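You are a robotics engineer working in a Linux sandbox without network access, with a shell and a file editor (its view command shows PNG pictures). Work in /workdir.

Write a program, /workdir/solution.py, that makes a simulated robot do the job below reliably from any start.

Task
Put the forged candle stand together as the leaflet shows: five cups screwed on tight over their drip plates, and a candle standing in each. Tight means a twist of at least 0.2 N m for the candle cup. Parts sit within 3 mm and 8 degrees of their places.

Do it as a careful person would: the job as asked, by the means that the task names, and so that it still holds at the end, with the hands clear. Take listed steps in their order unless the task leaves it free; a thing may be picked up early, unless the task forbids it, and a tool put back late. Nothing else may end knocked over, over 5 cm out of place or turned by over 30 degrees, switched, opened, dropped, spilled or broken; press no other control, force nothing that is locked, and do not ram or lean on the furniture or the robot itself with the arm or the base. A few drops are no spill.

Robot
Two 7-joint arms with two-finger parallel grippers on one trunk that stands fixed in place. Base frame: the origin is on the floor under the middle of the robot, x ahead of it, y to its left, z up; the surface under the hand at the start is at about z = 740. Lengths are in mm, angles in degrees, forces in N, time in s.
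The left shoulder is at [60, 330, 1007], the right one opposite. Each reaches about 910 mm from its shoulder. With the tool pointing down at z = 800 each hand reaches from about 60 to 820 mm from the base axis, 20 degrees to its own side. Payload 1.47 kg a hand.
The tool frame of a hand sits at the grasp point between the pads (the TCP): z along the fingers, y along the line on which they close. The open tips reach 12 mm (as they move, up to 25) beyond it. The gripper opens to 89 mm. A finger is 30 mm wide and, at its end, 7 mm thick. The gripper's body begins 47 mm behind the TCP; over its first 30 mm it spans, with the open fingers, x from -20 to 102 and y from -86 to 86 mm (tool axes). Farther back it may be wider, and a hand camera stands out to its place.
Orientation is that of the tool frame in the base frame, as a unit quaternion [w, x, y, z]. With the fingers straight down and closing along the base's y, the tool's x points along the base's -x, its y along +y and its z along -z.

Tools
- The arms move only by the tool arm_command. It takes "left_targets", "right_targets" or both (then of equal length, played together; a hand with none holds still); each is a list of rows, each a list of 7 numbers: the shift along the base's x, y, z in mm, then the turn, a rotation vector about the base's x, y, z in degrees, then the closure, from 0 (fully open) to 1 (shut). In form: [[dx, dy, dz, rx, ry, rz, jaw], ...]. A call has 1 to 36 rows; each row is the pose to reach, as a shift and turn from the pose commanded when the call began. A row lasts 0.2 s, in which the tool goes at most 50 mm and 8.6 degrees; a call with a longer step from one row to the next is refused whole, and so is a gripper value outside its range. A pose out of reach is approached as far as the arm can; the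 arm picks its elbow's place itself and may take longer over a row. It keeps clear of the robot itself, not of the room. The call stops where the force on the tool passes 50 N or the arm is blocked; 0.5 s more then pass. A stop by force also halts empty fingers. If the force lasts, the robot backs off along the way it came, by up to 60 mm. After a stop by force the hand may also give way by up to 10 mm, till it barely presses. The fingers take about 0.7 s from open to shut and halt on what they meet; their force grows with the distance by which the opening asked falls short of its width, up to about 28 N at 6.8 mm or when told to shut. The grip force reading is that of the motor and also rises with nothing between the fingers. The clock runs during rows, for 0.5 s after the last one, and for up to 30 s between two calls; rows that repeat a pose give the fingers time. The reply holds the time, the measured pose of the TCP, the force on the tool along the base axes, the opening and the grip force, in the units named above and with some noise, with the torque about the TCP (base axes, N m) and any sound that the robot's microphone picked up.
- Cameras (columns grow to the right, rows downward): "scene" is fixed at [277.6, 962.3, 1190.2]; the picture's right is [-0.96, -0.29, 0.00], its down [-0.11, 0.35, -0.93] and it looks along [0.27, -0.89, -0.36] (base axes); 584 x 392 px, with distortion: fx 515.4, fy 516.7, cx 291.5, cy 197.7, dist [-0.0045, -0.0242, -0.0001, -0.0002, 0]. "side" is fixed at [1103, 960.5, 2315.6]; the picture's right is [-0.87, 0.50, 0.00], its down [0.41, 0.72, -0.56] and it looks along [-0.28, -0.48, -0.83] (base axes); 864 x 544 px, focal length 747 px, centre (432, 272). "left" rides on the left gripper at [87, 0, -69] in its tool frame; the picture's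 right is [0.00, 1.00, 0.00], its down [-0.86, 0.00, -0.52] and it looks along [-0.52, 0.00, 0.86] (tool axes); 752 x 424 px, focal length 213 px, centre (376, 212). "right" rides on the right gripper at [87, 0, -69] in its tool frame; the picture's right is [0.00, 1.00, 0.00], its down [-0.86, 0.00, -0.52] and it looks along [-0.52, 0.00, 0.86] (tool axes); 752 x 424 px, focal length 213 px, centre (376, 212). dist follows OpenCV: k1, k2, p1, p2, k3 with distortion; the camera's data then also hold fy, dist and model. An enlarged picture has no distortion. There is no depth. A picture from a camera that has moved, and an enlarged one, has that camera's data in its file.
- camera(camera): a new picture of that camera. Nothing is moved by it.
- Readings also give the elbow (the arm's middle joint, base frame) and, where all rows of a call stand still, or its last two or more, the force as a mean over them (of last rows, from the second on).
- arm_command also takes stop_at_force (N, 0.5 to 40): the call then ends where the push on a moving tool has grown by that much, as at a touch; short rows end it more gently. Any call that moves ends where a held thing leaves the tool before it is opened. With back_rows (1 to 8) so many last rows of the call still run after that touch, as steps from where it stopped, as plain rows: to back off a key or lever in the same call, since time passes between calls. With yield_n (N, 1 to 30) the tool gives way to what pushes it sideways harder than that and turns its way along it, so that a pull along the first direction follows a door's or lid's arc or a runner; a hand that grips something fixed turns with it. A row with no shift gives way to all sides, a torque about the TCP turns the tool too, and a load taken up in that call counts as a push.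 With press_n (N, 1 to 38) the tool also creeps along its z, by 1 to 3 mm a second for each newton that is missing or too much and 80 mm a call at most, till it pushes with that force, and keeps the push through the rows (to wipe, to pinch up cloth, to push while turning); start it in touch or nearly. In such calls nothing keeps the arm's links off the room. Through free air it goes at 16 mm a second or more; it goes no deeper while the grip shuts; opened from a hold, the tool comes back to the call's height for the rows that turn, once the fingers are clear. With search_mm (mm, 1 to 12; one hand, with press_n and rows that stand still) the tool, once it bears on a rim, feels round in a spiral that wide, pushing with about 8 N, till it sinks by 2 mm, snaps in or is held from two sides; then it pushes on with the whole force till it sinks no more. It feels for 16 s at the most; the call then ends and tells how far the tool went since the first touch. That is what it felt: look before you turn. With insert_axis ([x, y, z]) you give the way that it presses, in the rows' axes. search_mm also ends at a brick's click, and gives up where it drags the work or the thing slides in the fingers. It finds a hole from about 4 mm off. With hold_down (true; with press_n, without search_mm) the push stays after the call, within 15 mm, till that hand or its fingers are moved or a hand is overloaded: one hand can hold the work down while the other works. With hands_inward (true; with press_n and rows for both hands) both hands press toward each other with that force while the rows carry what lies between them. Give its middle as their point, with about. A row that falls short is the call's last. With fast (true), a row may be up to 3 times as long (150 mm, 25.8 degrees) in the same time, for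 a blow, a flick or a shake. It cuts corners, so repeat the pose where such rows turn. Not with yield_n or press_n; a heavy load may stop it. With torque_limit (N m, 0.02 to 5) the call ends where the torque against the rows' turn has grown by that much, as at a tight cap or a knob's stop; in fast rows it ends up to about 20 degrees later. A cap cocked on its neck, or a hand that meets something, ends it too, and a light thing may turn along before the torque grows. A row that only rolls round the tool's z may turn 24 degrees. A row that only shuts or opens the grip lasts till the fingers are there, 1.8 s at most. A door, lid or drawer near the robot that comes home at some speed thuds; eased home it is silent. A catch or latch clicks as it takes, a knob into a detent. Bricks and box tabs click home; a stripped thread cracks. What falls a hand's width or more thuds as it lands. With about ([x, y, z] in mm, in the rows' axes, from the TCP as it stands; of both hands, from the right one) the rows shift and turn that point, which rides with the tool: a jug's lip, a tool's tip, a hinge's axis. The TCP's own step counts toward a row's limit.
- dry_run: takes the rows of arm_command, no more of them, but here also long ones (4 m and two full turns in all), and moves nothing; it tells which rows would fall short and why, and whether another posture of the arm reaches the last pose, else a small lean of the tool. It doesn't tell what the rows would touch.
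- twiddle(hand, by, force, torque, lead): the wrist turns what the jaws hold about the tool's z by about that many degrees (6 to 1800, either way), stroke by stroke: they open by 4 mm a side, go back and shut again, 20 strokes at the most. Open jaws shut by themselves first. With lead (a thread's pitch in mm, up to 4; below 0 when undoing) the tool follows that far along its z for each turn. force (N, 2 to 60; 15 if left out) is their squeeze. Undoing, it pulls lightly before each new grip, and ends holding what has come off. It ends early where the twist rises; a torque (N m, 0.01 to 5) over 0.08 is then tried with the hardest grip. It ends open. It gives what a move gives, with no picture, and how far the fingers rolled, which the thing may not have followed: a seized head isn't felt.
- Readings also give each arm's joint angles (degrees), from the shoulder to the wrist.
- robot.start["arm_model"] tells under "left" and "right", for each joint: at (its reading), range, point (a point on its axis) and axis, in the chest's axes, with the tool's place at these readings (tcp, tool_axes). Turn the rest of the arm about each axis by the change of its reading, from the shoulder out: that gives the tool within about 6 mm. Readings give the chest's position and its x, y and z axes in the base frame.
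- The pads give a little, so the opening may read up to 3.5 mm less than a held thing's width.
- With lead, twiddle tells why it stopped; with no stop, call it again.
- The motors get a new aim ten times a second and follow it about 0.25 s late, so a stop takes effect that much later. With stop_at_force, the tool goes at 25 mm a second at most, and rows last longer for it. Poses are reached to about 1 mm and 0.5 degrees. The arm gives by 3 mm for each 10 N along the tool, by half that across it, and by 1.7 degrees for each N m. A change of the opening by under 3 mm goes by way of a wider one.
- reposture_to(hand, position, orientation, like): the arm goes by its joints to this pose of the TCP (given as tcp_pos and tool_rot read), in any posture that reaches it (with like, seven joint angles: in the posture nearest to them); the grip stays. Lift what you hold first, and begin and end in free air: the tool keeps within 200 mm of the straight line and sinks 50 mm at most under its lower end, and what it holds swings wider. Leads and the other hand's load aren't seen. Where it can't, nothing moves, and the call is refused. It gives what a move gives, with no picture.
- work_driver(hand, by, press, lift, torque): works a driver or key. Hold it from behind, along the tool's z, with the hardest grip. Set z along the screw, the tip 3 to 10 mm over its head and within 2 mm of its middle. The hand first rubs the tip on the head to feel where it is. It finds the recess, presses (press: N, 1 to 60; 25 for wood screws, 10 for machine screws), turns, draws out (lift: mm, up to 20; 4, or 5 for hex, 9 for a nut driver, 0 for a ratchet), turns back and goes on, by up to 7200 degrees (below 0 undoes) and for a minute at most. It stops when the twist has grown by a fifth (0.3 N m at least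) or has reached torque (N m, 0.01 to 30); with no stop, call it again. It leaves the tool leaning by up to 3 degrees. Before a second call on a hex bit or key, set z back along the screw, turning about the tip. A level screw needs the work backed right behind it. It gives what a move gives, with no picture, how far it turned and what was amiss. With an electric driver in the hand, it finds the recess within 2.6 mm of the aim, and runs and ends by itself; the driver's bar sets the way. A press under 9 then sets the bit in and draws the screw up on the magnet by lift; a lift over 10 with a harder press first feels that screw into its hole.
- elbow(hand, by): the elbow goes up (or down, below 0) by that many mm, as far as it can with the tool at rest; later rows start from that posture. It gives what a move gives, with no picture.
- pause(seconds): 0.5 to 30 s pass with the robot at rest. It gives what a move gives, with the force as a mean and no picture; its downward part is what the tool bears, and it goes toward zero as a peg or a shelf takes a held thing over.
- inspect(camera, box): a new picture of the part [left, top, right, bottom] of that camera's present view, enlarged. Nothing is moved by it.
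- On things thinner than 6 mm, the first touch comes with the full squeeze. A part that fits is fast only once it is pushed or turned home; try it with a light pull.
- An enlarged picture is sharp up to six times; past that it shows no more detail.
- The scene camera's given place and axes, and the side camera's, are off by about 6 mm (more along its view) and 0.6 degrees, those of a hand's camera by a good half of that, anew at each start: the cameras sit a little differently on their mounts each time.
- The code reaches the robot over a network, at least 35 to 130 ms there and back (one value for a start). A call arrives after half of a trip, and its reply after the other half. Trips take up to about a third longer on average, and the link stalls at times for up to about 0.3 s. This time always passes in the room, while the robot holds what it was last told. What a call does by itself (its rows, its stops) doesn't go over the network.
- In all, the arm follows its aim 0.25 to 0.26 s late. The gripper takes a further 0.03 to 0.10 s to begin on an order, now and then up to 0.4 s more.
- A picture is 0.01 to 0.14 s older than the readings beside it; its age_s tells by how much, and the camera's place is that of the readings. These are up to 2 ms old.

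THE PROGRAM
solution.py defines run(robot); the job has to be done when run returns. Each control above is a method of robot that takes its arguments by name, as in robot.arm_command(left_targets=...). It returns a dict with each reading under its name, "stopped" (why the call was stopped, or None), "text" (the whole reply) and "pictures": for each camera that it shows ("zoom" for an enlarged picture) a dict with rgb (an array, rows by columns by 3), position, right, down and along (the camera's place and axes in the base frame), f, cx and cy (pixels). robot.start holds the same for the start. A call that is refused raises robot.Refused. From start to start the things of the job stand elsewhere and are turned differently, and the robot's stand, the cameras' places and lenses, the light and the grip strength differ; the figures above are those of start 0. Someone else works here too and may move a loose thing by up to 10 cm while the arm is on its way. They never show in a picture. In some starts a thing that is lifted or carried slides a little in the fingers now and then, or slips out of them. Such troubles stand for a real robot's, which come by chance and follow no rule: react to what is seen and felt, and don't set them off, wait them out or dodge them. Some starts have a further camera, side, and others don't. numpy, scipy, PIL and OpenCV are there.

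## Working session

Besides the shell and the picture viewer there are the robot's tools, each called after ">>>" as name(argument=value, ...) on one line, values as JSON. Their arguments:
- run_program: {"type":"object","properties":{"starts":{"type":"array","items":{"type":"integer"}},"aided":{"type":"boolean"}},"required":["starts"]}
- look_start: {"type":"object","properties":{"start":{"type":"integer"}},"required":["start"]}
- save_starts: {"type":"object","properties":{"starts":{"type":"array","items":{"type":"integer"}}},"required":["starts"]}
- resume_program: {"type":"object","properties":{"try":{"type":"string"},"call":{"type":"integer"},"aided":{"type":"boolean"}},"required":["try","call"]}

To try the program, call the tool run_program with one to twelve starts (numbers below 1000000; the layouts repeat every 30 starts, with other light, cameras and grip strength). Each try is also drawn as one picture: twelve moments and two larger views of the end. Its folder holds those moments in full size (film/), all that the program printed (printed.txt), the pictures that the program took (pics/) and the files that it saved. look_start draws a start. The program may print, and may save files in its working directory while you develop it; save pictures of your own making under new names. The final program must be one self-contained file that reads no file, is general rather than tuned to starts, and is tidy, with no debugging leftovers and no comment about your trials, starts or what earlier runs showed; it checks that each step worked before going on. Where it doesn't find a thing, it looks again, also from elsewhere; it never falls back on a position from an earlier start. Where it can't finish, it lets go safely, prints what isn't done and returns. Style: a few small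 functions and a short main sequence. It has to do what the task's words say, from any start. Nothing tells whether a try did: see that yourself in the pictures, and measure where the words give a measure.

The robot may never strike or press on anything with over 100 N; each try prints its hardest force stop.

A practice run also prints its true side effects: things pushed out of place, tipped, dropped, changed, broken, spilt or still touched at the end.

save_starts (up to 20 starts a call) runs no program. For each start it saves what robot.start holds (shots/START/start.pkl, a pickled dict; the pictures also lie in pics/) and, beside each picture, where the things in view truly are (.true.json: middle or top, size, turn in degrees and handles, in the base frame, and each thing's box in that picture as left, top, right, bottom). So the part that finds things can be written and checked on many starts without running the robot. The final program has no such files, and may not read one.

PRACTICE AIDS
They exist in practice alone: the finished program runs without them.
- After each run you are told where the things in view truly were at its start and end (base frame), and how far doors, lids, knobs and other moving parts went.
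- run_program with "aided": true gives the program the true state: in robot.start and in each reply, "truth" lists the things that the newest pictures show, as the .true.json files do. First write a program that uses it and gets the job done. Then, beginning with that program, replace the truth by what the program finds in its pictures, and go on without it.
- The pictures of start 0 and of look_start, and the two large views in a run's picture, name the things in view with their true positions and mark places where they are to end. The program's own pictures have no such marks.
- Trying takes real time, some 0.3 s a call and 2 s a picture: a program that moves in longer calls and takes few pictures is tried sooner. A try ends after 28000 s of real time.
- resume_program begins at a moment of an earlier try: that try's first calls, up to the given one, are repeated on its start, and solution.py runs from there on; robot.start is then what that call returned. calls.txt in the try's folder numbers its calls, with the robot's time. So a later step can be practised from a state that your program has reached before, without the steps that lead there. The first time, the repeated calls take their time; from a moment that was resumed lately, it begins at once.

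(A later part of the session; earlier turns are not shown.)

```bash
cd /workdir && ls && wc -l src/*.py && python3 dev/sum.py 031 | cut -c1-260 | head -120
```

```text
__pycache__
dev
pics
runs
shots
solution.py
src
start0
  198 src/a_shapes.py
  123 src/b_vision.py
  195 src/c_find.py
  182 src/d_hand.py
  399 src/e_scene.py
  227 src/f_job.py
 1324 total
## 031_start7 [598s c254] end cpu 276 rss 322
   [c102] DROP long arm row 3 of 17 at [723.2 205. 868.7]
   [c149] found 19 of 19 long arm [790 251 754] 90 0.81*; 
   [c160] TROUBLE the long arm is not where it was
   [c201] found 19 of 19 long arm [701 373 755] 90 0.85*; cup [ 645 -401 741] 0 1.28*
   [c208] TROUBLE the fingers missed the long arm
   [c247] found 19 of 19 long arm [701 373 754] 89 0.83*; 
   [c254] TROUBLE the fingers missed the long arm
   [c254] CRASH Traceback (most recent call last): | line 1396, in run | line 1307, in run | line 1414, in free_hands | RuntimeError: given up
   low: look_ 1.03#5foot sight 0.19#17long check 0.83#7slee line_ 0.99#8slee confi -0.04#15long turns
## 031_start13 [1082s c474] end cpu 319 rss 321
   [c49] DROP cup row 12 of 15 at [ 536.7 -260.8 843. ]
   [c219] DROP plate row 7 of 15 at [ 641.8 -69.6 1017.3]
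   [c264] found 15 of 15 plate [651 -81 746] 22 1.29*
   [c332] TROUBLE no hand can take the plate
   [c379] found 11 of 11 plate [650 -82 746] 21 1.29*; 
   [c379] TROUBLE no hand can take the plate
   [c426] found 11 of 11 plate [650 -82 746] 21 1.31*
   [c426] TROUBLE no hand can take the plate
   [c474] found 11 of 11 plate [650 -82 746] 21 1.30*
   [c474] TROUBLE no hand can take the plate
   [c474] CRASH Traceback (most recent call last): | line 1396, in run | line 1307, in run | line 1414, in free_hands | RuntimeError: given up
   low: look_ 1.30#2cup sight 0.65#21shor check 0.64#23shor line_ 0.50#39plat confi 0.20#31plat turns
## 031_start24 [2150s c854] end cpu 364 rss 323
   [c233] DROP plate row 8 of 22 at [ 670.4 -357.9 1019.9]
   [c286] found 11 of 11 plate [ 707 -404 748] 4 1.23*; 
   [c401] DROP cup row 1 of 10 at [ 786.7 -450.9 847.1]
   [c443] found 6 of 6 candle [519 47 744] 9 0.67*; 
   [c452] DROP cup row 9 of 9 at [ 631.9 -603. 818.6]
   [c494] found 6 of 6 candle [521 46 747] 11 0.68*; 
   [c539] DROP candle row 8 of 16 at [ 493.2 -16.9 1032.9]
   [c585] found 4 of 4 candle [690 11 745] 82 1.21*; 
   [c593] DROP candle row 1 of 19 at [499.9 163.6 906.2]
   [c640] found 4 of 4 candle [690 11 745] 83 1.24*; 
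   [c648] DROP candle row 1 of 19 at [499.6 163.5 907.3]
   [c695] found 4 of 4 candle [690 11 744] 82 1.22*; 
   [c760] NOTE right hand out of reach, approached as far as the arm can: row 13 (row 13: the arm is stretched; short by 4.0 mm and 4.0 degrees)
   [c762] TROUBLE the candle is not where it was
   [c763] NOTE right hand out of reach, approached as far as the arm can: row 2 (row 2: the arm is stretched; short by 14.0 mm and 0.0 degrees)
   [c810] found 1 of 1 candle [677 -35 750] 88 1.50*
   low: look_ 1.22#0 sight -0.00#116cand check 0.67#21shor line_ 0.64#26spin confi 0.10#100cand turns 1111 1105 1111 1125 1105
## 031_start25 [611s c277] end cpu 247 rss 308
   [c93] lower long arm: entry 115 end 29.5 left 88.9 
   [c123] DROP short arm row 9 of 15 at [481.2 127.1 944.8]
   [c168] found 17 of 17 short arm [488 145 755] 91 0.72*; candle [505 192 749] 19 1.25*
   [c178] TROUBLE the short arm is not where it was
   [c217] found 17 of 17 short arm [484 142 755] 91 0.69*; candle [504 192 749] 19 1.27*
   [c227] TROUBLE the short arm is not where it was
   [c266] found 17 of 17 short arm [480 145 755] 91 0.73*; candle [505 192 749] 19 1.25*
   [c277] TROUBLE the short arm is not where it was
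   [c277] CRASH Traceback (most recent call last): | line 1396, in run | line 1307, in run | line 1414, in free_hands | RuntimeError: given up
   low: look_ 1.31#3foot sight 0.09#26shor check 0.88#5slee line_ 0.71#16coll confi 0.01#19shor turns
## 031_start26 [1501s c579] end cpu 332 rss 321
   [c101] TROUBLE the long arm is not where it was
   [c249] lower plate: entry 10 end -2.0 left 6.1 
   [c375] DROP cup row 4 of 11 at [ 613.4 -140.4 917. ]
   [c424] found 7 of 7 cup [ 658 -280 754] 91 1.16*; 
   [c445] DROP cup row 10 of 13 at [557.7 -23.4 946.7]
   [c493] found 7 of 7 cup [ 657 -280 754] 92 1.22*
   [c493] TROUBLE no clear way for the right hand
   [c536] found 7 of 7 cup [ 658 -280 754] 92 1.17*; 
   [c536] TROUBLE no clear way for the right hand
   [c579] found 7 of 7 cup [ 658 -280 754] 92 1.18*; 
   [c579] TROUBLE no clear way for the right hand
   [c579] CRASH Traceback (most recent call last): | line 1396, in run | line 1307, in run | line 1414, in free_hands | RuntimeError: given up
   low: look_ 1.28#7foot sight 0.03#12long check 0.66#25shor line_ 0.65#34plat confi 0.04#71cup turns 1404 1115 1156
## 031_start27 [1153s c514] end cpu 422 rss 412
   [c102] TROUBLE the stand is not where it was
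   [c193] DROP long arm row 1 of 20 at [746.3 335.9 810.8]
   [c256] lower long arm: entry 115 end 50.3 left 82.4 
   [c258] lower long arm: entry 115 end 50.3 left 82.1 
   [c260] lower long arm: entry 115 end 50.3 left 81.7 
   [c262] lower long arm: entry 115 end 50.3 left 81.7 
   [c269] lower long arm: entry 115 end 50.4 left 81.3 
   [c271] lower long arm: entry 115 end 50.4 left 81.2 
   [c273] lower long arm: entry 115 end 50.4 left 81.2 
   [c275] lower long arm: entry 115 end 50.4 left 81.2 
   [c282] lower long arm: entry 115 end 50.1 left 81.9 
   [c284] lower long arm: entry 115 end 50.1 left 81.7 
   [c286] lower long arm: entry 115 end 50.1 left 81.6 
   [c288] lower long arm: entry 115 end 50.1 left 81.6 
   [c295] lower long arm: entry 115 end 50.4 left 81.9 
   [c297] lower long arm: entry 115 end 50.4 left 81.9 
   [c299] lower long arm: entry 115 end 50.4 left 81.9 
   [c301] lower long arm: entry 115 end 50.4 left 81.9 
   [c308] lower long arm: entry 115 end 51.0 left 80.3 
   [c310] lower long arm: entry 115 end 51.0 left 71.1 
   [c346] lower short arm: entry 73 end 5.1 left 7.8 
   [c358] DROP spindle row 6 of 21 at [555.4 323.8 889.6]
   [c403] found 15 of 16 lacking {'spindle': 1} lowest 
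   [c439] found 15 of 16 lacking {'spindle': 1} lowest 
   [c439] TROUBLE no spindle in sight
   [c477] found 16 of 16 spindle [877 16 756] 72 0.62*; 
   [c477] TROUBLE no hand can take the spindle
   [c514] found 16 of 16 spindle [922 4 765] 107 0.83*; 
   [c514] TROUBLE no hand can take the spindle
   [c514] CRASH Traceback (most recent call last): | line 1396, in run | line 1307, in run | line 1414, in free_hands | RuntimeError: given up
   low: look_ 0.96#0 sight 0.71#1slee check 0.63#30long line_ 0.11#12slee confi 0.07#27long turns
## 031_start28 [2600s c999] end cpu 684 rss 405
   [c87] TROUBLE the long arm is not where it was
   [c151] lower long arm: entry 115 end 36.9 left 89.9 
   [c153] lower long arm: entry 115 end 36.9 left 50.2 
   [c185] DROP short arm row 1 of 22 at [678. 412.4 811.8]
   [c255] DROP spindle row 9 of 15 at [488.9 -32.3 965.7]
   [c300] found 16 of 16 spindle [532 -30 752] 90 0.65*; 
   [c309] DROP spindle row 6 of 22 at [560.8 -39.8 922.5]
   [c349] found 15 of 16 lacking {'spindle': 1} lowest 
   [c384] found 15 of 16 lacking {'spindle': 1} lowest 
   [c384] TROUBLE no spindle in sight
   [c422] found 15 of 16 lacking {'spindle': 1} lowest 
   [c457] found 15 of 16 lacking {'spindle': 1} lowest 
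   [c457] TROUBLE no spindle in sight
   [c495] found 16 of 16 spindle [531 -15 753] 90 0.63*; 
   [c518] DROP spindle row 5 of 12 at [471. 2.3 925.5]
   [c687] DROP cup row 12 of 15 at [417.5 19.3 977.6]
   [c748] DROP cup row 6 of 22 at [ 563.4 -377.7 1053.3]
   low: look_ 1.12#11long sight 0.33#10long check 0.66#26shor line_ 0.66#40spin confi 0.03#24shor turns 1111 1124 1075 1233 1080
## 031_start29 [1372s c632] end cpu 433 rss 331
   [c47] TROUBLE the fingers missed the cup
   [c86] found 20 of 20 spindle [871 387 740] 0 1.00
```

```bash
cd /workdir && cat src/a_shapes.py src/b_vision.py
```

```text
"""Puts the forged candle stand together: foot, stack, drip plates, cups and candles.

Lengths are in mm and angles in degrees. A pose is a 4 x 4 matrix in the base frame.
"""
from collections import Counter, namedtuple
from functools import lru_cache
from operator import itemgetter

import cv2
import numpy as np
from scipy import ndimage
from scipy.spatial import cKDTree
from scipy.spatial.transform import Rotation

TABLE = 740.
UP = np.array([0., 0., 1.])
NOTHING = np.zeros((0, 3))
first = itemgetter(0)


class Trouble(Exception):
    """A step did not work."""


# ---------------------------------------------------------------- poses

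def shift(x=0., y=0., z=0.):
    pose = np.eye(4)
    pose[:3, 3] = x, y, z
    return pose


def spin(x=0., y=0., z=0.):
    pose = np.eye(4)
    pose[:3, :3] = cv2.Rodrigues(np.radians([x, y, z]))[0]
    return pose


def apply(pose, points):
    return np.asarray(points) @ pose[:3, :3].T + pose[:3, 3]


def nudged(pose, step, pivot):
    """The pose shifted by step[:3] and turned by step[3:] about the pivot."""
    return shift(*(pivot + step[:3])) @ spin(*step[3:]) @ shift(*-pivot) @ pose


def step_between(a, b):
    turn = Rotation.from_matrix(b[:3, :3] @ a[:3, :3].T).as_rotvec(degrees=True)
    return np.r_[b[:3, 3] - a[:3, 3], turn]


def unit(v):
    return v / (np.linalg.norm(v, axis=-1, keepdims=True) + 1e-9)


def heading(v):
    return np.degrees(np.arctan2(v[1], v[0]))


def wrap(angle, period=360):
    return (angle + period / 2) % period - period / 2


def aim(point, yaw, tilt=0):
    """A tool pose: fingers down and camera toward the yaw, then the fingers tilted that way."""
    return shift(*point) @ spin(z=yaw) @ spin(y=-tilt) @ spin(x=180)


def lean(pose):
    return np.degrees(np.arccos(np.clip(pose[2, 2], -1, 1)))


# ---------------------------------------------------------------- the parts

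def mesh(grid, spacing=2):
    """Samples on the edges of a tube of rings: point, tangent, both face normals, kind of edge.

    The kind is 1 for a sharp edge, 0 for one that shows only as an outline, -1 for a hollow one.
    """
    after = np.roll(grid, -1, 1)
    normal = unit(np.cross(after[:-1] - grid[1:], after[1:] - grid[:-1]))
    padded = np.concatenate([0 * normal[:1], normal, 0 * normal[:1]])
    a, b, one, other = (np.vstack([t.reshape(-1, 3) for t in pair]) for pair in (
        (grid, grid[:-1]), (after, grid[1:]), (padded[:-1], normal), (padded[1:], np.roll(normal, 1, 1))))
    kind = np.where(np.sum(np.cross(one, other) * (b - a), 1) > 1e-6, -1, np.sum(one * other, 1) < .85)
    count = (np.linalg.norm(b - a, axis=1) / spacing + 1).astype(int)
    part = np.concatenate([(np.arange(n) + .5) / n for n in count])[:, None]
    a, b, one, other, kind = (np.repeat(t, count, 0) for t in (a, b, one, other, kind))
    return np.c_[a + part * (b - a), unit(b - a), one, other, kind]


def lathe(*profile, at=np.eye(4), sides=48):
    """A round body from (radius, height) pairs."""
    angle = np.linspace(0, 2 * np.pi, sides, endpoint=False)
    return mesh(np.array([apply(at, np.c_[r * np.cos(angle), r * np.sin(angle), z + 0 * angle]) for r, z in profile]))


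def block(*profile, spacing=2):
    """A square-edged body from (half length, half width, height) triples."""
    return mesh(np.array([[(x, y, z), (-x, y, z), (-x, -y, z), (x, -y, z)] for x, y, z in profile], float), spacing)


def stud(at):
    return lathe((3, 0), (3, 8.7), (2.1, 10), at=at)


def scrolled_arm(span, rise, scroll_at, scroll, hole):
    parts = [block((*hole, 0), (15, 15, 0), (15, 15, 16), (11, 11, 16), (hole[0] + 1.2, hole[1] + 1.2, 16), (*hole, 14.8))]
    bend, section = rise - 7, ((8, 3), (4, 3), (0, 3), (-4, 3), (-8, 3), (-8, -3), (8, -3))
    arc = [(15, 3, 0)] + [(span - bend + bend * np.sin(a), 3 + bend - bend * np.cos(a), a)
                          for a in np.linspace(0, np.pi / 2, 7)]
    for side in (spin(), spin(z=180)):
        parts += [mesh(np.array([apply(side, [(x - t * np.sin(a), y, z + t * np.cos(a))
                                              for y, t in section]) for x, z, a in arc])),
                  lathe((scroll - 2.5, -6), (scroll, -6), (scroll, 6), (scroll - 2.5, 6),
                        at=side @ shift(scroll_at, 0, 7 + scroll) @ spin(x=90)),
                  lathe((12, -4), (12, 0), (3, 0), at=side @ shift(span, 0, rise)),
                  stud(side @ shift(span, 0, rise))]
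    return np.vstack(parts)


# A part is gripped at grip over its base, where it has that width; the fingertips may go depth lower.
Kind = namedtuple("Kind", "edges colour height width grip depth")
KINDS = {
    "foot": Kind(np.vstack([lathe((80, 0), (80, 9.2), (17, 19)), lathe((17, 19), (17, 24), (8, 24)),
                            block((6, 4, 24), (6, 4, 178), (3, 3, 188)), stud(shift(z=191))]), "iron", 201, 10, 155, 16),
    "sleeve": Kind(lathe((7.5, 0), (14.9, 0), (15.9, 1), (15.9, 6), (14.5, 6.1), (14.5, 55.9), (15.9, 56), (15.9, 61),
                         (14.9, 62), (7.5, 62)), "iron", 62, 32, 58, 14),
    "long arm": Kind(scrolled_arm(125, 46, 79, 15.5, (6.5, 4.5)), "iron", 16, 30, 13, 10.5),
    "collar": Kind(lathe((8.7, 0), (12.5, 0), (15.7, 3.5), (17.6, 8.5), (18, 13), (17.6, 17.5), (15.7, 22.5),
                         (12.5, 26), (8.7, 26), (7.7, 25)), "brass", 26, 36, 13, 10),
    "short arm": Kind(scrolled_arm(88, 40, 51, 12, (4.5, 6.5)), "iron", 16, 30, 13, 10.5),
    "spindle": Kind(lathe((8.7, 0), (13.7, 0), (13.7, 5), (11, 6), (9.8, 17), (12, 23), (9.8, 29), (11, 40), (13.7, 41),
                          (13.7, 46), (8.7, 46), (7.7, 45)), "steel", 46, 27, 43, 13),
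    "plate": Kind(lathe((3.4, 0), (10, 0), (19, 2.6), (26.5, 6.6), (26.5, 8), (19, 4.1), (10, 1.5), (3.4, 1.5)),
                  "copper", 8, 53, 7.3, 11),
    "cup": Kind(lathe((3, 0), (11, 0), (11, 6), (13.6, 12), (13.6, 31), (15, 33), (15, 34), (12.25, 34), (11.05, 32.8)),
                "iron", 34, 29, 29, 15),
    "candle": Kind(lathe((9.8, 0), (10.6, 1.5), (10.6, 80), (8.2, 86), (.8, 93), (.8, 100), sides=24), "wax", 92, 21, 60, 18),
}
POST_TOP = block((6, 4, 178), (3, 3, 188), spacing=.3)
STACK = {"sleeve": 24, "long arm": 86, "collar": 102, "short arm": 128, "spindle": 144}
SEATS = {"long arm": (125, 46), "short arm": (88, 40)}
REVERSIBLE = ("sleeve", "collar", "spindle")


class Thing:
    """A part, or the stand with all that is on it."""

    def __init__(self, name, pose, fallen=False):
        self.name, self.pose, self.kind, self.fallen = name, pose, KINDS[name], fallen
        self.load([])

    def load(self, parts):
        """Records the parts on it, as their names and places in its own axes."""
        self.parts, self.edges, self.outline = parts, self.kind.edges, OUTLINES[self.name]
        for name, place in parts:
            edges = KINDS[name].edges.copy()
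            edges[:, :12] = (edges[:, :12].reshape(-1, 3) @ place[:3, :3].T).reshape(-1, 12)
            edges[:, :3] += place[:3, 3]
            self.edges, self.outline = np.r_[self.edges, edges], np.r_[self.outline, apply(place, OUTLINES[name])]

    def points(self):
        return apply(self.pose, self.outline)

    def exposed(self):
        """Its edges, less those of a standing candle that a rack or a cup may hide."""
        return self.edges[self.edges[:, 2] > 20] if self.name == "candle" and lean(self.pose) < 30 else self.edges

    def places(self, name):
        return [place for other, place in self.parts if other == name]

    def has(self, name, place):
        return any(np.linalg.norm((other - place)[:2, 3]) < 30 for other in self.places(name))


def thinned(points, spacing):
    return points[np.unique(np.round(points / spacing), axis=0, return_index=True)[1]]


OUTLINES = {name: thinned(kind.edges[:, :3], 4.5) for name, kind in KINDS.items()}


def fingertip(width):
    """How far the fingers reach beyond the TCP at this opening."""
    return np.sqrt(55 ** 2 - (35.5 - .491 * (89 - width)) ** 2) - 30


@lru_cache(None)
def gripper(width):
    """Boxes (low corner, high corner) round the fingers, their links, the body and the camera, in tool axes."""
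    half, tip = width / 2, fingertip(width)
    side = np.array([[(-15.5, half, tip - 14), (15.5, half + 9, tip)], [(-15.5, half, -35), (15.5, half + 18, tip - 14)],
                     [(-18, half, -80), (18, 52 + .38 * width, -35)]])
    return np.r_[side, np.sort(side * (1, -1, 1), 1),
                 [[(-20, -52, -80), (33, 52, -47)], [(-57, -52, -140), (38, 52, -80)], [(-48, -48, -290), (48, 48, -140)],
                  [(70, -15, -100), (110, 15, -62)], [(36, -15, -125), (95, 15, -90)]]]


# ---------------------------------------------------------------- pictures

CAMERA = shift(86.63, .05, -69.25) @ spin(y=-31.14) @ spin(z=90)


class View:
    """A picture from a hand camera, with the error of the camera's mount taken out."""

    def __init__(self, picture, mount, width):
        self.rgb, self.f, self.width = picture["rgb"], picture["f"], width
        self.middle = np.array([picture["cx"], picture["cy"]]) - .5
        self.given = np.eye(4)
        self.given[:3] = np.array([picture[k] for k in ("right", "down", "along", "position")]).T
        self.tool = self.given @ np.linalg.inv(CAMERA)
        self.correct(mount)
        self.fields = {}

    def correct(self, mount):
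        pose = self.given @ shift(*mount[:3]) @ spin(*mount[3:])
        self.eye, self.axes = pose[:3, 3], pose[:3, :3]

    def pixel(self, points):
        ray = (points - self.eye) @ self.axes
        return (ray[..., :2] / np.maximum(ray[..., 2:], 1) * self.f + self.middle).astype("f4")

    def shows(self, points):
        """Which points are in the picture and not behind the gripper."""
        uv = self.pixel(points)
        rays = apply(np.linalg.inv(self.tool), points) - CAMERA[:3, 3]
        cuts = (gripper(self.width)[:7, :, None] - CAMERA[:3, 3]) / rays
        behind = np.any(cuts.min(1).max(2) < np.minimum(cuts.max(1).min(2), 1), 0) & (rays[:, 0] < 0)
        return np.all((uv > 2) & (uv < np.array(self.rgb.shape[1::-1]) - 3), 1) & ~behind

    def field(self, blur):
        """Direction of the edges as a doubled angle; its length tells how they stand out."""
        if blur not in self.fields:
            image = cv2.GaussianBlur(np.sqrt(self.rgb.astype("f4") + 4), (0, 0), .6 + .4 * blur)
            gx, gy = cv2.Sobel(image, cv2.CV_32F, 1, 0), cv2.Sobel(image, cv2.CV_32F, 0, 1)
            xx, yy, xy = (cv2.transform(a * b, np.ones((1, 3))) for a, b in ((gx, gx), (gy, gy), (gx, gy)))
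            scale = np.sqrt((xx + yy + 1e-6) * (cv2.GaussianBlur(xx + yy, (0, 0), 2.5 + blur) + 6 / (1 + blur)))
            self.fields[blur] = cv2.GaussianBlur(np.dstack([(xx - yy) / scale, 2 * xy / scale]), (0, 0), .4 + .7 * blur)
        return self.fields[blur]


def visible(edges, pose, view, blockers):
    """Points and tangents of the edges that should show in the view."""
    to_eye = apply(np.linalg.inv(pose), view.eye) - edges[:, :3]
    one, other = (np.einsum("ij,ij->i", edges[:, k:k + 3], to_eye) > 0 for k in (6, 9))
    points = apply(pose, edges[:, :3])
    some = np.flatnonzero(np.where(edges[:, 12] > 0, one | other, (one != other) & (edges[:, 12] == 0)))
    some = some[view.shows(points[some])]
    beside = apply(pose, edges[some, :3] + 2 * unit(edges[some, 6:9] + edges[some, 9:12]))
    depth = np.linalg.norm(points - view.eye, axis=1)
    cell = (view.pixel(np.r_[beside, points]) * depth.mean() / view.f / 2.5).clip(0, 999).astype(int) @ (1, 1000)
    cell = np.unique(cell, return_inverse=True)[1]
    nearest = np.full(len(cell), np.inf)
    np.minimum.at(nearest, cell[len(some):], depth)
    some = some[depth[some] < nearest[cell[:len(some)]] + 10]
    if len(blockers):
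        steps = np.minimum(np.arange(12, 300, 2.5), depth[some, None])
        rays = points[some, None] + unit(view.eye - points[some])[:, None] * steps[..., None]
        some = some[~np.isin(*(np.floor(p / 4.5).astype(int) @ (1, 1000, 1000000) for p in (rays, blockers))).any(1)]
    return points[some], edges[some, 3:6] @ pose[:3, :3].T


def matcher(edges, pose, pivot, views, blockers, blur):
    """A function that rates small steps from the pose by how well the edges lie on those of the views."""
    terms, total = [], 0
    for view in views:
        points, tangents = visible(edges, pose, view, blockers)
        if len(points) < 10:
            continue
        some = np.linspace(0, len(points) - 1, min(len(points), 80 + 400 // len(views))).astype(int)
        points, tangents = points[some], tangents[some]
        uv = view.pixel(points)
        u, v = unit(view.pixel(points + .5 * tangents) - uv).T
        moves = np.r_[np.eye(3)[:, None] + 0 * points, np.cross(np.radians(np.eye(3))[:, None], points - pivot)]
        slope = (view.pixel(points + moves) - view.pixel(points - moves)) / 2
        pixels = blur * view.f / np.linalg.norm(pivot - view.eye)
        terms.append((view.field(min((0, 2, 4, 8), key=lambda b: abs(b - pixels))), uv, slope.reshape(6, -1),
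                      np.c_[v * v - u * u, -2 * u * v].ravel()))
        total += len(points)

    def rate(steps):
        score = np.zeros(len(steps))
        for field, uv, slope, direction in terms:
            where = (steps.astype("f4") @ slope).reshape(len(steps), -1, 2) + uv
            score += cv2.remap(field, where, None, cv2.INTER_LINEAR).reshape(len(steps), -1) @ direction
        return score / max(total, 1)
    return rate


def fit(edges, pose, views, spread, blockers=NOTHING, blurs=(1, .4, 0), axes=np.eye(3), size=100, trust=0):
    """The pose within the spread (three shifts, three turns, along the axes) that fits the views, and its score.

    Going to the end of a spread costs so much trust.
    """
    rng = np.random.default_rng(0)
    pivot = apply(pose, edges[:, :3].mean(0))
    basis = np.kron(np.eye(2), axes.T) * np.array(spread, float)[:, None]
    crowd, best = rng.uniform(-1, 1, (4 * size, 6)), np.zeros(6)
    crowd[0] = 0
    for blur in blurs:
        middle = best @ basis
        rate = matcher(edges, nudged(pose, middle, pivot), pivot + middle[:3], views, blockers, blur)
        score = rate(crowd @ basis - middle) - trust * np.sum(crowd ** 2, 1)
        for _ in range(10):
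            order = np.argsort(-score)[:size]
            crowd, score = crowd[order], score[order]
            a, b, c = rng.integers(size, size=(3, size))
            trial = np.clip(crowd[a // 2] + .6 * (crowd[b] - crowd[c]) + rng.normal(0, .002, (size, 6)), -1, 1)
            crowd = np.r_[crowd, trial]
            score = np.r_[score, rate(trial @ basis - middle) - trust * np.sum(trial ** 2, 1)]
        best = crowd[score.argmax()]
    return nudged(pose, best @ basis, pivot), score.max()


def fit_turned(edges, pose, views, spread, blurs):
    """The fit of an upright shape that looks the same from both ends, however it is turned."""
    return max((fit(edges, pose @ spin(z=turn), views, (spread, spread, 0, 0, 0, 10), blurs=blurs, size=50)
                for turn in range(-90, 90, 15)), key=itemgetter(1))
```

```bash
cd /workdir && cat src/c_find.py src/d_hand.py
```

```text
# ---------------------------------------------------------------- finding things

# Logarithms of red/green and green/blue, counted from the colour of the table.
PALETTE = {"table": [(0, 0), (.01, -.03)], "iron": [(-.11, -.22), (-.06, -.13)],
           "wax": [(-.08, .03), (-.03, .1), (.03, .2)], "brown": [(.1, .05)],
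           "copper": [(.27, .16), (.39, .23)], "brass": [(.08, .4), (.15, .7)]}
COLOURS = [*PALETTE, "white", "dark"]
CELL = np.array([3., 3., 7.])
CORNER = np.array([130., -750., TABLE + 4])
GRID = (340, 530, 14)


def colours(view):
    """For each pixel its place in COLOURS, from 1; 0 where the gripper shows."""
    image = np.log(cv2.GaussianBlur(view.rgb.astype("f4"), (0, 0), .6) + 10)
    spots = np.mgrid[250:850:8, -500:650:8, TABLE:TABLE + 1].reshape(3, -1).T
    u, v = view.pixel(spots).astype(int).T
    inside = (u > 100) & (u < 650) & (v > 0) & (v < 240)
    red, green, blue = (image - np.median(image[v[inside], u[inside]], 0)).transpose(2, 0, 1)
    found = np.argmin([np.min([np.hypot(1.7 * (red - green - a), green - blue - b) for a, b in shades], 0)
                       for shades in PALETTE.values()], 0)
    found[(found == 1) & (green > .15)] = COLOURS.index("white")
    found[(found == 0) & (green < -.5)] = COLOURS.index("dark")
    rows, columns = np.mgrid[4:len(found):8, 4:found.shape[1]:8]
    rays = np.c_[(np.c_[columns.ravel(), rows.ravel()] - view.middle) / view.f, np.ones(rows.size)] @ view.axes.T
    free = cv2.erode(view.shows(view.eye + 300 * rays).reshape(rows.shape).astype("u1"), np.ones((3, 3)))
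    return (found + 1).astype("u1") * cv2.resize(free, found.shape[::-1], interpolation=cv2.INTER_NEAREST)


def calibrate(views):
    """The error of a camera's mount: that for which its views agree on the grain of the table."""
    middle = np.mean([view.eye[1] for view in views])
    spots = np.mgrid[230:900:1.5, middle - 420:middle + 380:1.5, TABLE:TABLE + 1][..., 0].transpose(1, 2, 0)
    greys = [np.log(view.rgb.astype("f4").mean(2) + 4) for view in views]
    bares = [cv2.erode(cv2.medianBlur((colours(view) == 1).astype("u1"), 3), np.ones((9, 9)), borderValue=0)
             for view in views]
    mount = np.zeros(6)
    for blur in (4, 4, 3, 2, 2, 1.2, 1.2, 1.2, 1.2):
        terms, used = [], []
        for view, grey, bare in zip(views, greys, bares):
            uv, ray = view.pixel(spots), spots[::3, ::3] - view.eye
            bare = cv2.remap(bare, uv, None, cv2.INTER_NEAREST).astype("f4")
            grey = cv2.remap(grey, uv, None, cv2.INTER_LINEAR) * bare
            grain = np.subtract(*(cv2.GaussianBlur(grey, (0, 0), s) / (cv2.GaussianBlur(bare, (0, 0), s) + 1e-4)
                                  for s in (blur, 2.5 * blur)))
            gx, gy = (g[::3, ::3] for g in np.gradient(grain, 1.5))
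            slope = np.dstack([gx, gy, -(gx * ray[..., 0] + gy * ray[..., 1]) / ray[..., 2]])
            terms.append(np.dstack([grain[::3, ::3], slope @ view.axes, np.radians(np.cross(ray, slope)) @ view.axes]))
            used.append((bare[::3, ::3] > 0) & (np.linalg.norm(ray, axis=2) < 520))
        terms, used = np.array(terms), np.array(used)
        terms = (terms - (terms * used[..., None]).sum(0) / (used.sum(0)[..., None] + 1e-6))[used & (used.sum(0) > 1)]
        error, slope = terms[:, 0], terms[:, 1:]
        weighted = slope.T / (1 + (error / 3 / np.median(abs(error))) ** 2)
        mount += 1.5 * np.linalg.solve(weighted @ slope, weighted @ error)
        for view in views:
            view.correct(mount)
    return mount


def vote(views):
    """For each colour, the share of the views that see it through each cell of a grid over the table."""
    votes = np.zeros((len(COLOURS), GRID[2], *GRID[:2]), "f4")
    spots = np.indices(GRID[:2]).transpose(1, 2, 0) * CELL[:2] + CORNER[:2]
    for view in views:
        found = colours(view)
        weight = np.clip(2.2 - np.linalg.norm(spots - view.eye[:2], axis=2) / 280, 0, 1).astype("f4")
        lens = np.c_[np.eye(3, 2) * view.f, np.r_[view.middle, 1]] @ view.axes.T
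        for level in range(GRID[2]):
            warp = lens @ np.c_[(0, CELL[1], 0), (CELL[0], 0, 0), CORNER + level * CELL * UP - view.eye]
            seen = cv2.warpPerspective(found, warp, GRID[1::-1], flags=cv2.INTER_NEAREST | cv2.WARP_INVERSE_MAP)
            for index in range(len(COLOURS)):
                votes[index, level] += (seen == index + 1) * weight
    votes /= np.maximum(votes.sum(0), 1.2)
    return dict(zip(COLOURS, votes.transpose(0, 2, 3, 1)))


def regions(share, least):
    """The cells of each region of at least that many cells in which the share is high."""
    labels, _ = ndimage.label(ndimage.binary_opening(ndimage.uniform_filter(share, 3) > .55, iterations=3))
    return [np.argwhere(labels == label) for label in np.flatnonzero(np.bincount(labels.ravel())[1:] > least) + 1]


def fixtures(votes):
    """Points on the candle rack, on the plates' board and round the leaflet."""
    points = [NOTHING]
    wood = votes["brown"][..., 1] + votes["copper"][..., 1] + votes["wax"][..., 1] / 2
    for share, least in ((wood, 700), (votes["white"][..., 0], 2500)):
        for cells in regions(share, least):
            middle, sides, turn = cv2.minAreaRect((cells * CELL[:2] + CORNER[:2]).astype("f4"))
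            x, y = np.array(sides) / 2 - 3
            height = 260 if share is not wood else 22 if min(sides) < 90 else 8
            box = np.mgrid[-x:x:40j, -y:y:40j, height:0:-20].reshape(3, -1).T
            box = box[(box[:, 2] == height) | (abs(box[:, :2]) > (x - 1, y - 1)).any(1)]
            points.append(apply(shift(*middle, TABLE) @ spin(z=turn), box))
    return np.vstack(points)


def table_top(votes):
    """Which cells are over the table and off the leaflet."""
    top = np.zeros(GRID[:2], "u1")
    cv2.fillConvexPoly(top, cv2.convexHull(max(regions(votes["table"][..., 0], 0), key=len)[:, ::-1].astype("i4")), 1)
    top = cv2.erode(top, np.ones((11, 11)), borderValue=0)
    for cells in regions(votes["white"][..., 0], 2500):
        cv2.fillConvexPoly(top, cv2.convexHull(cells[:, ::-1].astype("i4")), 0)
    return top > 0


def turned_over(name, turn):
    """The pose of such a thing on the table over the origin, turned so far about its x axis."""
    pose = spin(x=turn) @ shift(z=-KINDS[name].height / 2)
    return shift(z=TABLE - apply(pose, KINDS[name].edges[:, :3])[:, 2].min()) @ pose


def resting(name):
    """The ways in which such a thing rests over the origin: first as it is laid out, then as it may fall."""
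    turns = {"plate": (0, 180), "cup": (0, 90, 180)}.get(name, (0, 90))
    return [shift(z=TABLE + {"plate": 16, "candle": 5}.get(name, 0)), *(shift(z=5) @ turned_over(name, turn) for turn in turns)]


def guesses(name, rest, votes, count):
    """The poses at which the shape best fills cells of its colour and has other cells round it."""
    own = {"steel": ("iron", "white", "dark"), "iron": ("iron", "dark")}.get(KINDS[name].colour, [KINDS[name].colour])
    evidence = np.ascontiguousarray(.2 * (sum(votes.values()) - votes["table"]) + .8 * sum(votes[c] for c in own))
    body = thinned(apply(rest, KINDS[name].edges[:, :3]), 4)
    body = body[body[:, 2] < TABLE + 95]
    halo = np.vstack([body + apply(spin(z=turn), (11, 0, 0)) for turn in range(0, 360, 45)])
    halo = halo[cKDTree(body[:, :2]).query(halo[:, :2])[0] > 8]
    if name == "spindle":                   # its sides mirror the table
        body, halo = (points[points[:, 2] > body[:, 2].max() - 8] for points in (body, halo))
    cells = np.argwhere(evidence[..., :8].max(2) > .5)
    yaws = np.arange(0, 360, 8) if name in SEATS or abs(rest[2, 2]) < .9 else [0]

    def share(points, yaw):
        points = apply(spin(z=yaw), points[np.random.default_rng(0).integers(len(points), size=120)])
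        x, y, z = np.round((points - CORNER * UP) / CELL).astype(int).T
        index = (cells @ (GRID[1], 1))[:, None] * GRID[2] + (x * GRID[1] + y) * GRID[2] + z.clip(0)
        return evidence.take(index, mode="clip").mean(1)
    scores = np.array([share(body, yaw) - .6 * share(halo, yaw) for yaw in yaws])
    best, found = scores.max(0), []
    while len(found) < count and best.max(initial=0) > .1:
        index = best.argmax()
        turned = spin(z=yaws[scores[:, index].argmax()]) @ rest
        found.append((best[index], shift(*cells[index] * CELL[:2] + CORNER[:2]) @ turned))
        best[np.linalg.norm(cells - cells[index], axis=1) < 7] = 0
    return found


def nearest_views(views, point, count=5):
    return sorted((view for view in views if view.shows(point[None])[0]),
                  key=lambda view: np.linalg.norm(view.eye - point))[:count]


def erase(votes, points, colours):
    """Takes what lies under or over the points out of the votes for these colours."""
    covered = np.zeros(GRID[:2], bool)
    covered[tuple(np.round((points - CORNER) / CELL).astype(int)[:, :2].clip(0, np.array(GRID[:2]) - 1).T)] = True
    covered = ndimage.binary_dilation(ndimage.binary_fill_holes(ndimage.binary_dilation(covered, iterations=2)))
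    for colour in colours:
        votes[colour][covered] = 0


def settle(thing, views):
    """The pose near a guess that fits the views, and its score. The guess at a short lying thing may point any way."""
    edges, pose = thing.exposed(), thing.pose
    middle = apply(pose, edges[:, :3].mean(0))
    views = nearest_views(views, middle)
    if not thing.fallen:
        return fit(edges, pose, views, (7, 7, 0, 0, 0, 10 * (thing.name in SEATS)), blurs=(2, 0), size=50)
    turns = range(0, 360 if thing.name == "cup" else 180, 30) if abs(pose[2, 2]) < .9 and thing.kind.width < 2 * thing.kind.height < 100 else [0]
    return max((fit(edges, nudged(pose, np.array([0, 0, 0, 0, 0, turn]), middle), views, (9, 9, 8, 25, 25, 18),
                    blurs=(3, 1.5, 0), size=50, trust=.04) for turn in turns), key=itemgetter(1))


def search(views, votes, wanted, known, upset):
    """The wanted things, by name and number, as far as the views show them beside the known ones."""
    found = []
    for least in (.9, .6):
        rated = []
        for name, number in wanted.items():
            missing = number - sum(thing.name == name for thing in found)
            for way, rest in enumerate(resting(name)[:None if upset else 1] * (missing > 0)):
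                for fill, pose in guesses(name, rest, votes, missing + 6):
                    pose, score = settle(Thing(name, pose, way > 0), views)
                    rated.append((score + fill / 2 - .05 * (way > 0), Thing(name, pose, way > 0)))
                    LOG.append((least, name, way, pose[:3, 3].round(), round(lean(pose)), round(score, 2), round(float(fill), 2)))
        for score, thing in sorted(rated, key=first, reverse=True):
            others = cKDTree(np.vstack([NOTHING, *(other.points() for other in known + found)]))
            if (score > least and sum(other.name == thing.name for other in found) < wanted[thing.name]
                    and np.mean(others.query(thing.points())[0] < 4) < .15):
                found.append(thing)
                thing.score = score
                erase(votes, thing.points(), COLOURS)
    return found


# ---------------------------------------------------------------- the hands

UPPER_ARM, FOREARM, REACH = 297.7, 351.2, 640
MARGINS = np.array([2, 3, 6, 2, 3, 6, 3, 8, 10, 8, 8])


class Hand:
    """An arm with its gripper and camera. It may hold a thing, whose pose in tool axes is then hold."""

    def __init__(self, robot, side):
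        self.robot, self.side, self.sign = robot, side, 1 if side == "left" else -1
        self.shoulder = np.array([60., 330 * self.sign, 1007])
        self.rest = aim((300, 580 * self.sign, 1060), 50 * self.sign)
        self.lens = robot.start["pictures"][side]
        self.mount, self.bias, self.lag = np.zeros((3, 6))
        self.held, self.hold, self.jaw, self.mishaps = None, None, 0., []
        self.read(robot.start)

    def read(self, reply):
        self.reading = shift(*reply[f"{self.side}_tcp_pos"])
        self.reading[:3, :3] = Rotation.from_quat(np.roll(reply[f"{self.side}_tool_rot"], -1)).as_matrix()
        self.pose = nudged(self.reading, self.bias, self.reading[:3, 3])
        self.width, self.force = reply[f"{self.side}_grip_width"], np.array(reply[f"{self.side}_contact_force"])
        self.roll = self.sign * reply[f"{self.side}_joint angles"][6]
        if self.held:
            self.held.pose = self.pose @ self.hold
        return reply

    def call(self, tool, **arguments):
        try:
            reply = self.read(getattr(self.robot, tool)(**arguments))
        except self.robot.Refused as refusal:
            raise Trouble(f"the {self.side} hand refused: {refusal}")
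        if self.held and self.width < self.held.kind.width / 2:
            name, self.held = self.held.name, None
            raise Trouble(f"the {name} left the fingers")
        return reply

    def send(self, steps, **options):
        rows = [[*map(float, step), self.jaw] for step in steps]
        return self.call("arm_command", **{f"{self.side}_targets": rows}, **options)["stopped"]

    def grip(self, width):
        self.jaw = float(1 - width / 89)
        self.send([np.zeros(6)])

    def look(self, points=None):
        """A picture, enlarged round the points if there are any. It also tells where the tool truly is."""
        if points is None:
            picture = self.robot.camera(camera=self.side)["pictures"][self.side]
        else:
            rays = apply(np.linalg.inv(self.pose @ CAMERA), points)
            uv = rays[:, :2] / rays[:, 2:].clip(20) * self.lens["f"] + (self.lens["cx"], self.lens["cy"])
            size = np.array(self.lens["rgb"].shape[1::-1])
            half = np.clip(max((np.ptp(uv, axis=0) + 30) / size), 1 / 5, 1) * size / 2
            middle = np.clip((uv.min(0) + uv.max(0)) / 2, half, size - half)
            box = np.r_[middle - half, middle + half].astype(int).tolist()
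            picture = self.robot.inspect(camera=self.side, box=box)["pictures"]["zoom"]
        view = View(picture, self.mount, self.width)
        self.bias, self.pose = step_between(self.reading, view.tool), view.tool
        return view

    def joints(self, pose):
        """Where the flange, the wrist and the raised elbow are for this pose of the tool."""
        flange = pose[:3, 3] - 246.8 * pose[:3, 2]
        back = self.shoulder - flange
        wrist = flange + 76 * unit(back - pose[:3, 2] * (back @ pose[:3, 2]))
        way, span = unit(wrist - self.shoulder), np.linalg.norm(wrist - self.shoulder)
        along = (span ** 2 + UPPER_ARM ** 2 - FOREARM ** 2) / 2 / span
        rise = np.sqrt(max(UPPER_ARM ** 2 - along ** 2, 0))
        return flange, wrist, self.shoulder + along * way + rise * unit(UP - way * way[2])

    def stretch(self, pose):
        return np.linalg.norm(self.joints(pose)[1] - self.shoulder)

    def twist(self, pose):
        """How far the camera is turned from facing away from the shoulder, and the bearing of that way."""
        bearing = heading(pose[:3, 3] - 246.8 * pose[:3, 2] - self.shoulder)
        return wrap(heading(pose[:3, 1]) + 90 - bearing), bearing

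    def reaches(self, pose):
        flange, wrist, _ = self.joints(pose)
        return (180 < np.linalg.norm(wrist - self.shoulder) < REACH and np.linalg.norm((wrist - self.shoulder)[:2]) > 130
                and abs(self.twist(pose)[0]) < 135 and flange[0] > np.clip(330 - self.sign * flange[1], 120, 230))

    def drawn_in(self, pose):
        """The pose moved toward the shoulder as far as the arm needs."""
        for _ in range(6):
            back = self.shoulder - self.joints(pose)[1]
            if back @ back <= REACH ** 2:
                break
            pose = shift(*(back - REACH * unit(back))[:2]) @ pose
        return pose

    def room(self, pose, width, points):
        """The space, beyond a margin, between the arm at this pose and the points or the table."""
        boxes, local = gripper(width), apply(np.linalg.inv(pose), points)
        local = local[np.all(abs(local - (25, 0, -130)) < (125, 125, 195), 1)]
        outside = np.maximum(boxes[:, :1] - local, local - boxes[:, 1:]).clip(0)
        gaps = np.linalg.norm(outside, axis=2).min(1, initial=40)
        floor = (boxes * pose[2, :3]).min(1).sum(1) + pose[2, 3] - TABLE + 30 * (MARGINS < 4)
        room = (np.minimum(gaps, floor) - MARGINS).min()
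        flange, wrist, elbow = self.joints(pose)
        room = min(room, flange[2] - 76 * np.hypot(*pose[:2, 2]) - 60 - TABLE)      # the wrist may hang below
        points = points[points[:, 2] > min(flange[2], wrist[2], elbow[2]) - 100]
        for a, b in ((flange, wrist), (wrist, elbow)):
            part = np.clip((points - a) @ (b - a) / ((b - a) @ (b - a)), 0, 1)
            room = min(room, np.linalg.norm(points - a - part[:, None] * (b - a), axis=1).min(initial=200) - 65)
        return room

    def trace(self, corners, pace):
        """Evenly spaced poses through the corners, turning the way that keeps the wrist within its range."""
        poses = []
        for a, b in zip(corners, corners[1:]):
            swing = sum(self.twist(b)) - sum(self.twist(a))
            rest = step_between(a, spin(z=-swing) @ b)[3:]
            way = b[:3, 3] - a[:3, 3]
            count = int(max(np.linalg.norm(way) / pace, np.hypot(swing, np.linalg.norm(rest)) / 7.5)) + 1
            for part in np.arange(1, count + 1) / count:
                pose = spin(z=part * swing) @ spin(*part * rest) @ a
                pose[:3, 3] = a[:3, 3] + part * way
                poses.append(self.drawn_in(pose))
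        return poses

    def move(self, *corners, pace=35, touch=None):
        """Goes through the corners. With touch it ends at that force, and tells whether it did."""
        poses = self.trace([self.pose, *corners], pace)
        for index in range(0, len(poses), 22):
            start, some = nudged(self.pose, -self.lag, self.pose[:3, 3]), poses[index:index + 22]
            options = {"stop_at_force": touch} if touch else {}
            stopped = self.send([step_between(start, pose) for pose in some], **options)
            miss = step_between(some[-1], self.pose)
            self.lag = .7 * miss * (not stopped and abs(miss).max() < 3)
            if stopped and touch and "as much as was asked" in stopped:
                return True
            if stopped and abs(miss).max() > 4:
                raise Trouble(stopped)
        return False

    def route(self, goal, points):
        """The corners of a low way to the goal that is clear of the points, and the room on it."""
        tree, ways = cKDTree(points), []
        load = apply(self.hold, thinned(self.held.outline, 10)) if self.held else NOTHING
        lowest = min(self.pose[2, 3], goal[2, 3])
        for height in np.arange(lowest, 1200, 30):
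            corners = [self.drawn_in(shift(z=max(height - end[2, 3], 0)) @ end) for end in (self.pose, goal)] + [goal]
            poses = self.trace([self.pose, *corners], 25)
            rooms = np.array([min(self.room(pose, self.width, points), 30,
                                  tree.query(apply(pose, load), distance_upper_bound=35)[0].min(initial=35) - 5,
                                  apply(pose, load)[:, 2].min(initial=2000) - TABLE) for pose in poses])
            ends = np.min([np.linalg.norm([pose[:3, 3] - end[:3, 3] for pose in poses], axis=1)
                           for end in (self.pose, goal)], 0)
            ways.append((np.min(rooms - np.minimum(ends / 3, 22)), corners))
            if ways[-1][0] > 0:
                break
        return max(ways, key=first)

    def travel(self, goal, points, gently=False):
        room, corners = self.route(goal, points)
        if room < -18:
            raise Trouble(f"no clear way for the {self.side} hand")
        if self.move(*corners, touch=6 * gently):
            raise Trouble(f"the {self.side} hand met something on its way")
        if abs(step_between(self.drawn_in(goal), self.pose)).max() > 12:
            raise Trouble(f"the {self.side} hand falls short")

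    def roll_back(self):
        """Rolls the upright tool until the last joint is in mid range."""
        self.send([(0, 0, 0, 0, 0, -self.roll * part) for part in np.arange(1, 10) / 9])

    def rests(self):
        return np.linalg.norm(self.pose[:3, 3] - self.rest[:3, 3]) < 20

    def unwind(self, pose):
        """Takes up the working posture, elbow raised and wrist in mid range, at the pose."""
        twist, bearing = self.twist(pose)
        self.call("reposture_to", hand=self.side, position=pose[:3, 3].tolist(),
                  orientation=np.roll(Rotation.from_matrix(pose[:3, :3]).as_quat(), 1).tolist(),
                  like=[-self.sign * float(bearing), 0, 0, 115, 0, 60, self.sign * float(twist)])
        self.lag = np.zeros(6)
```

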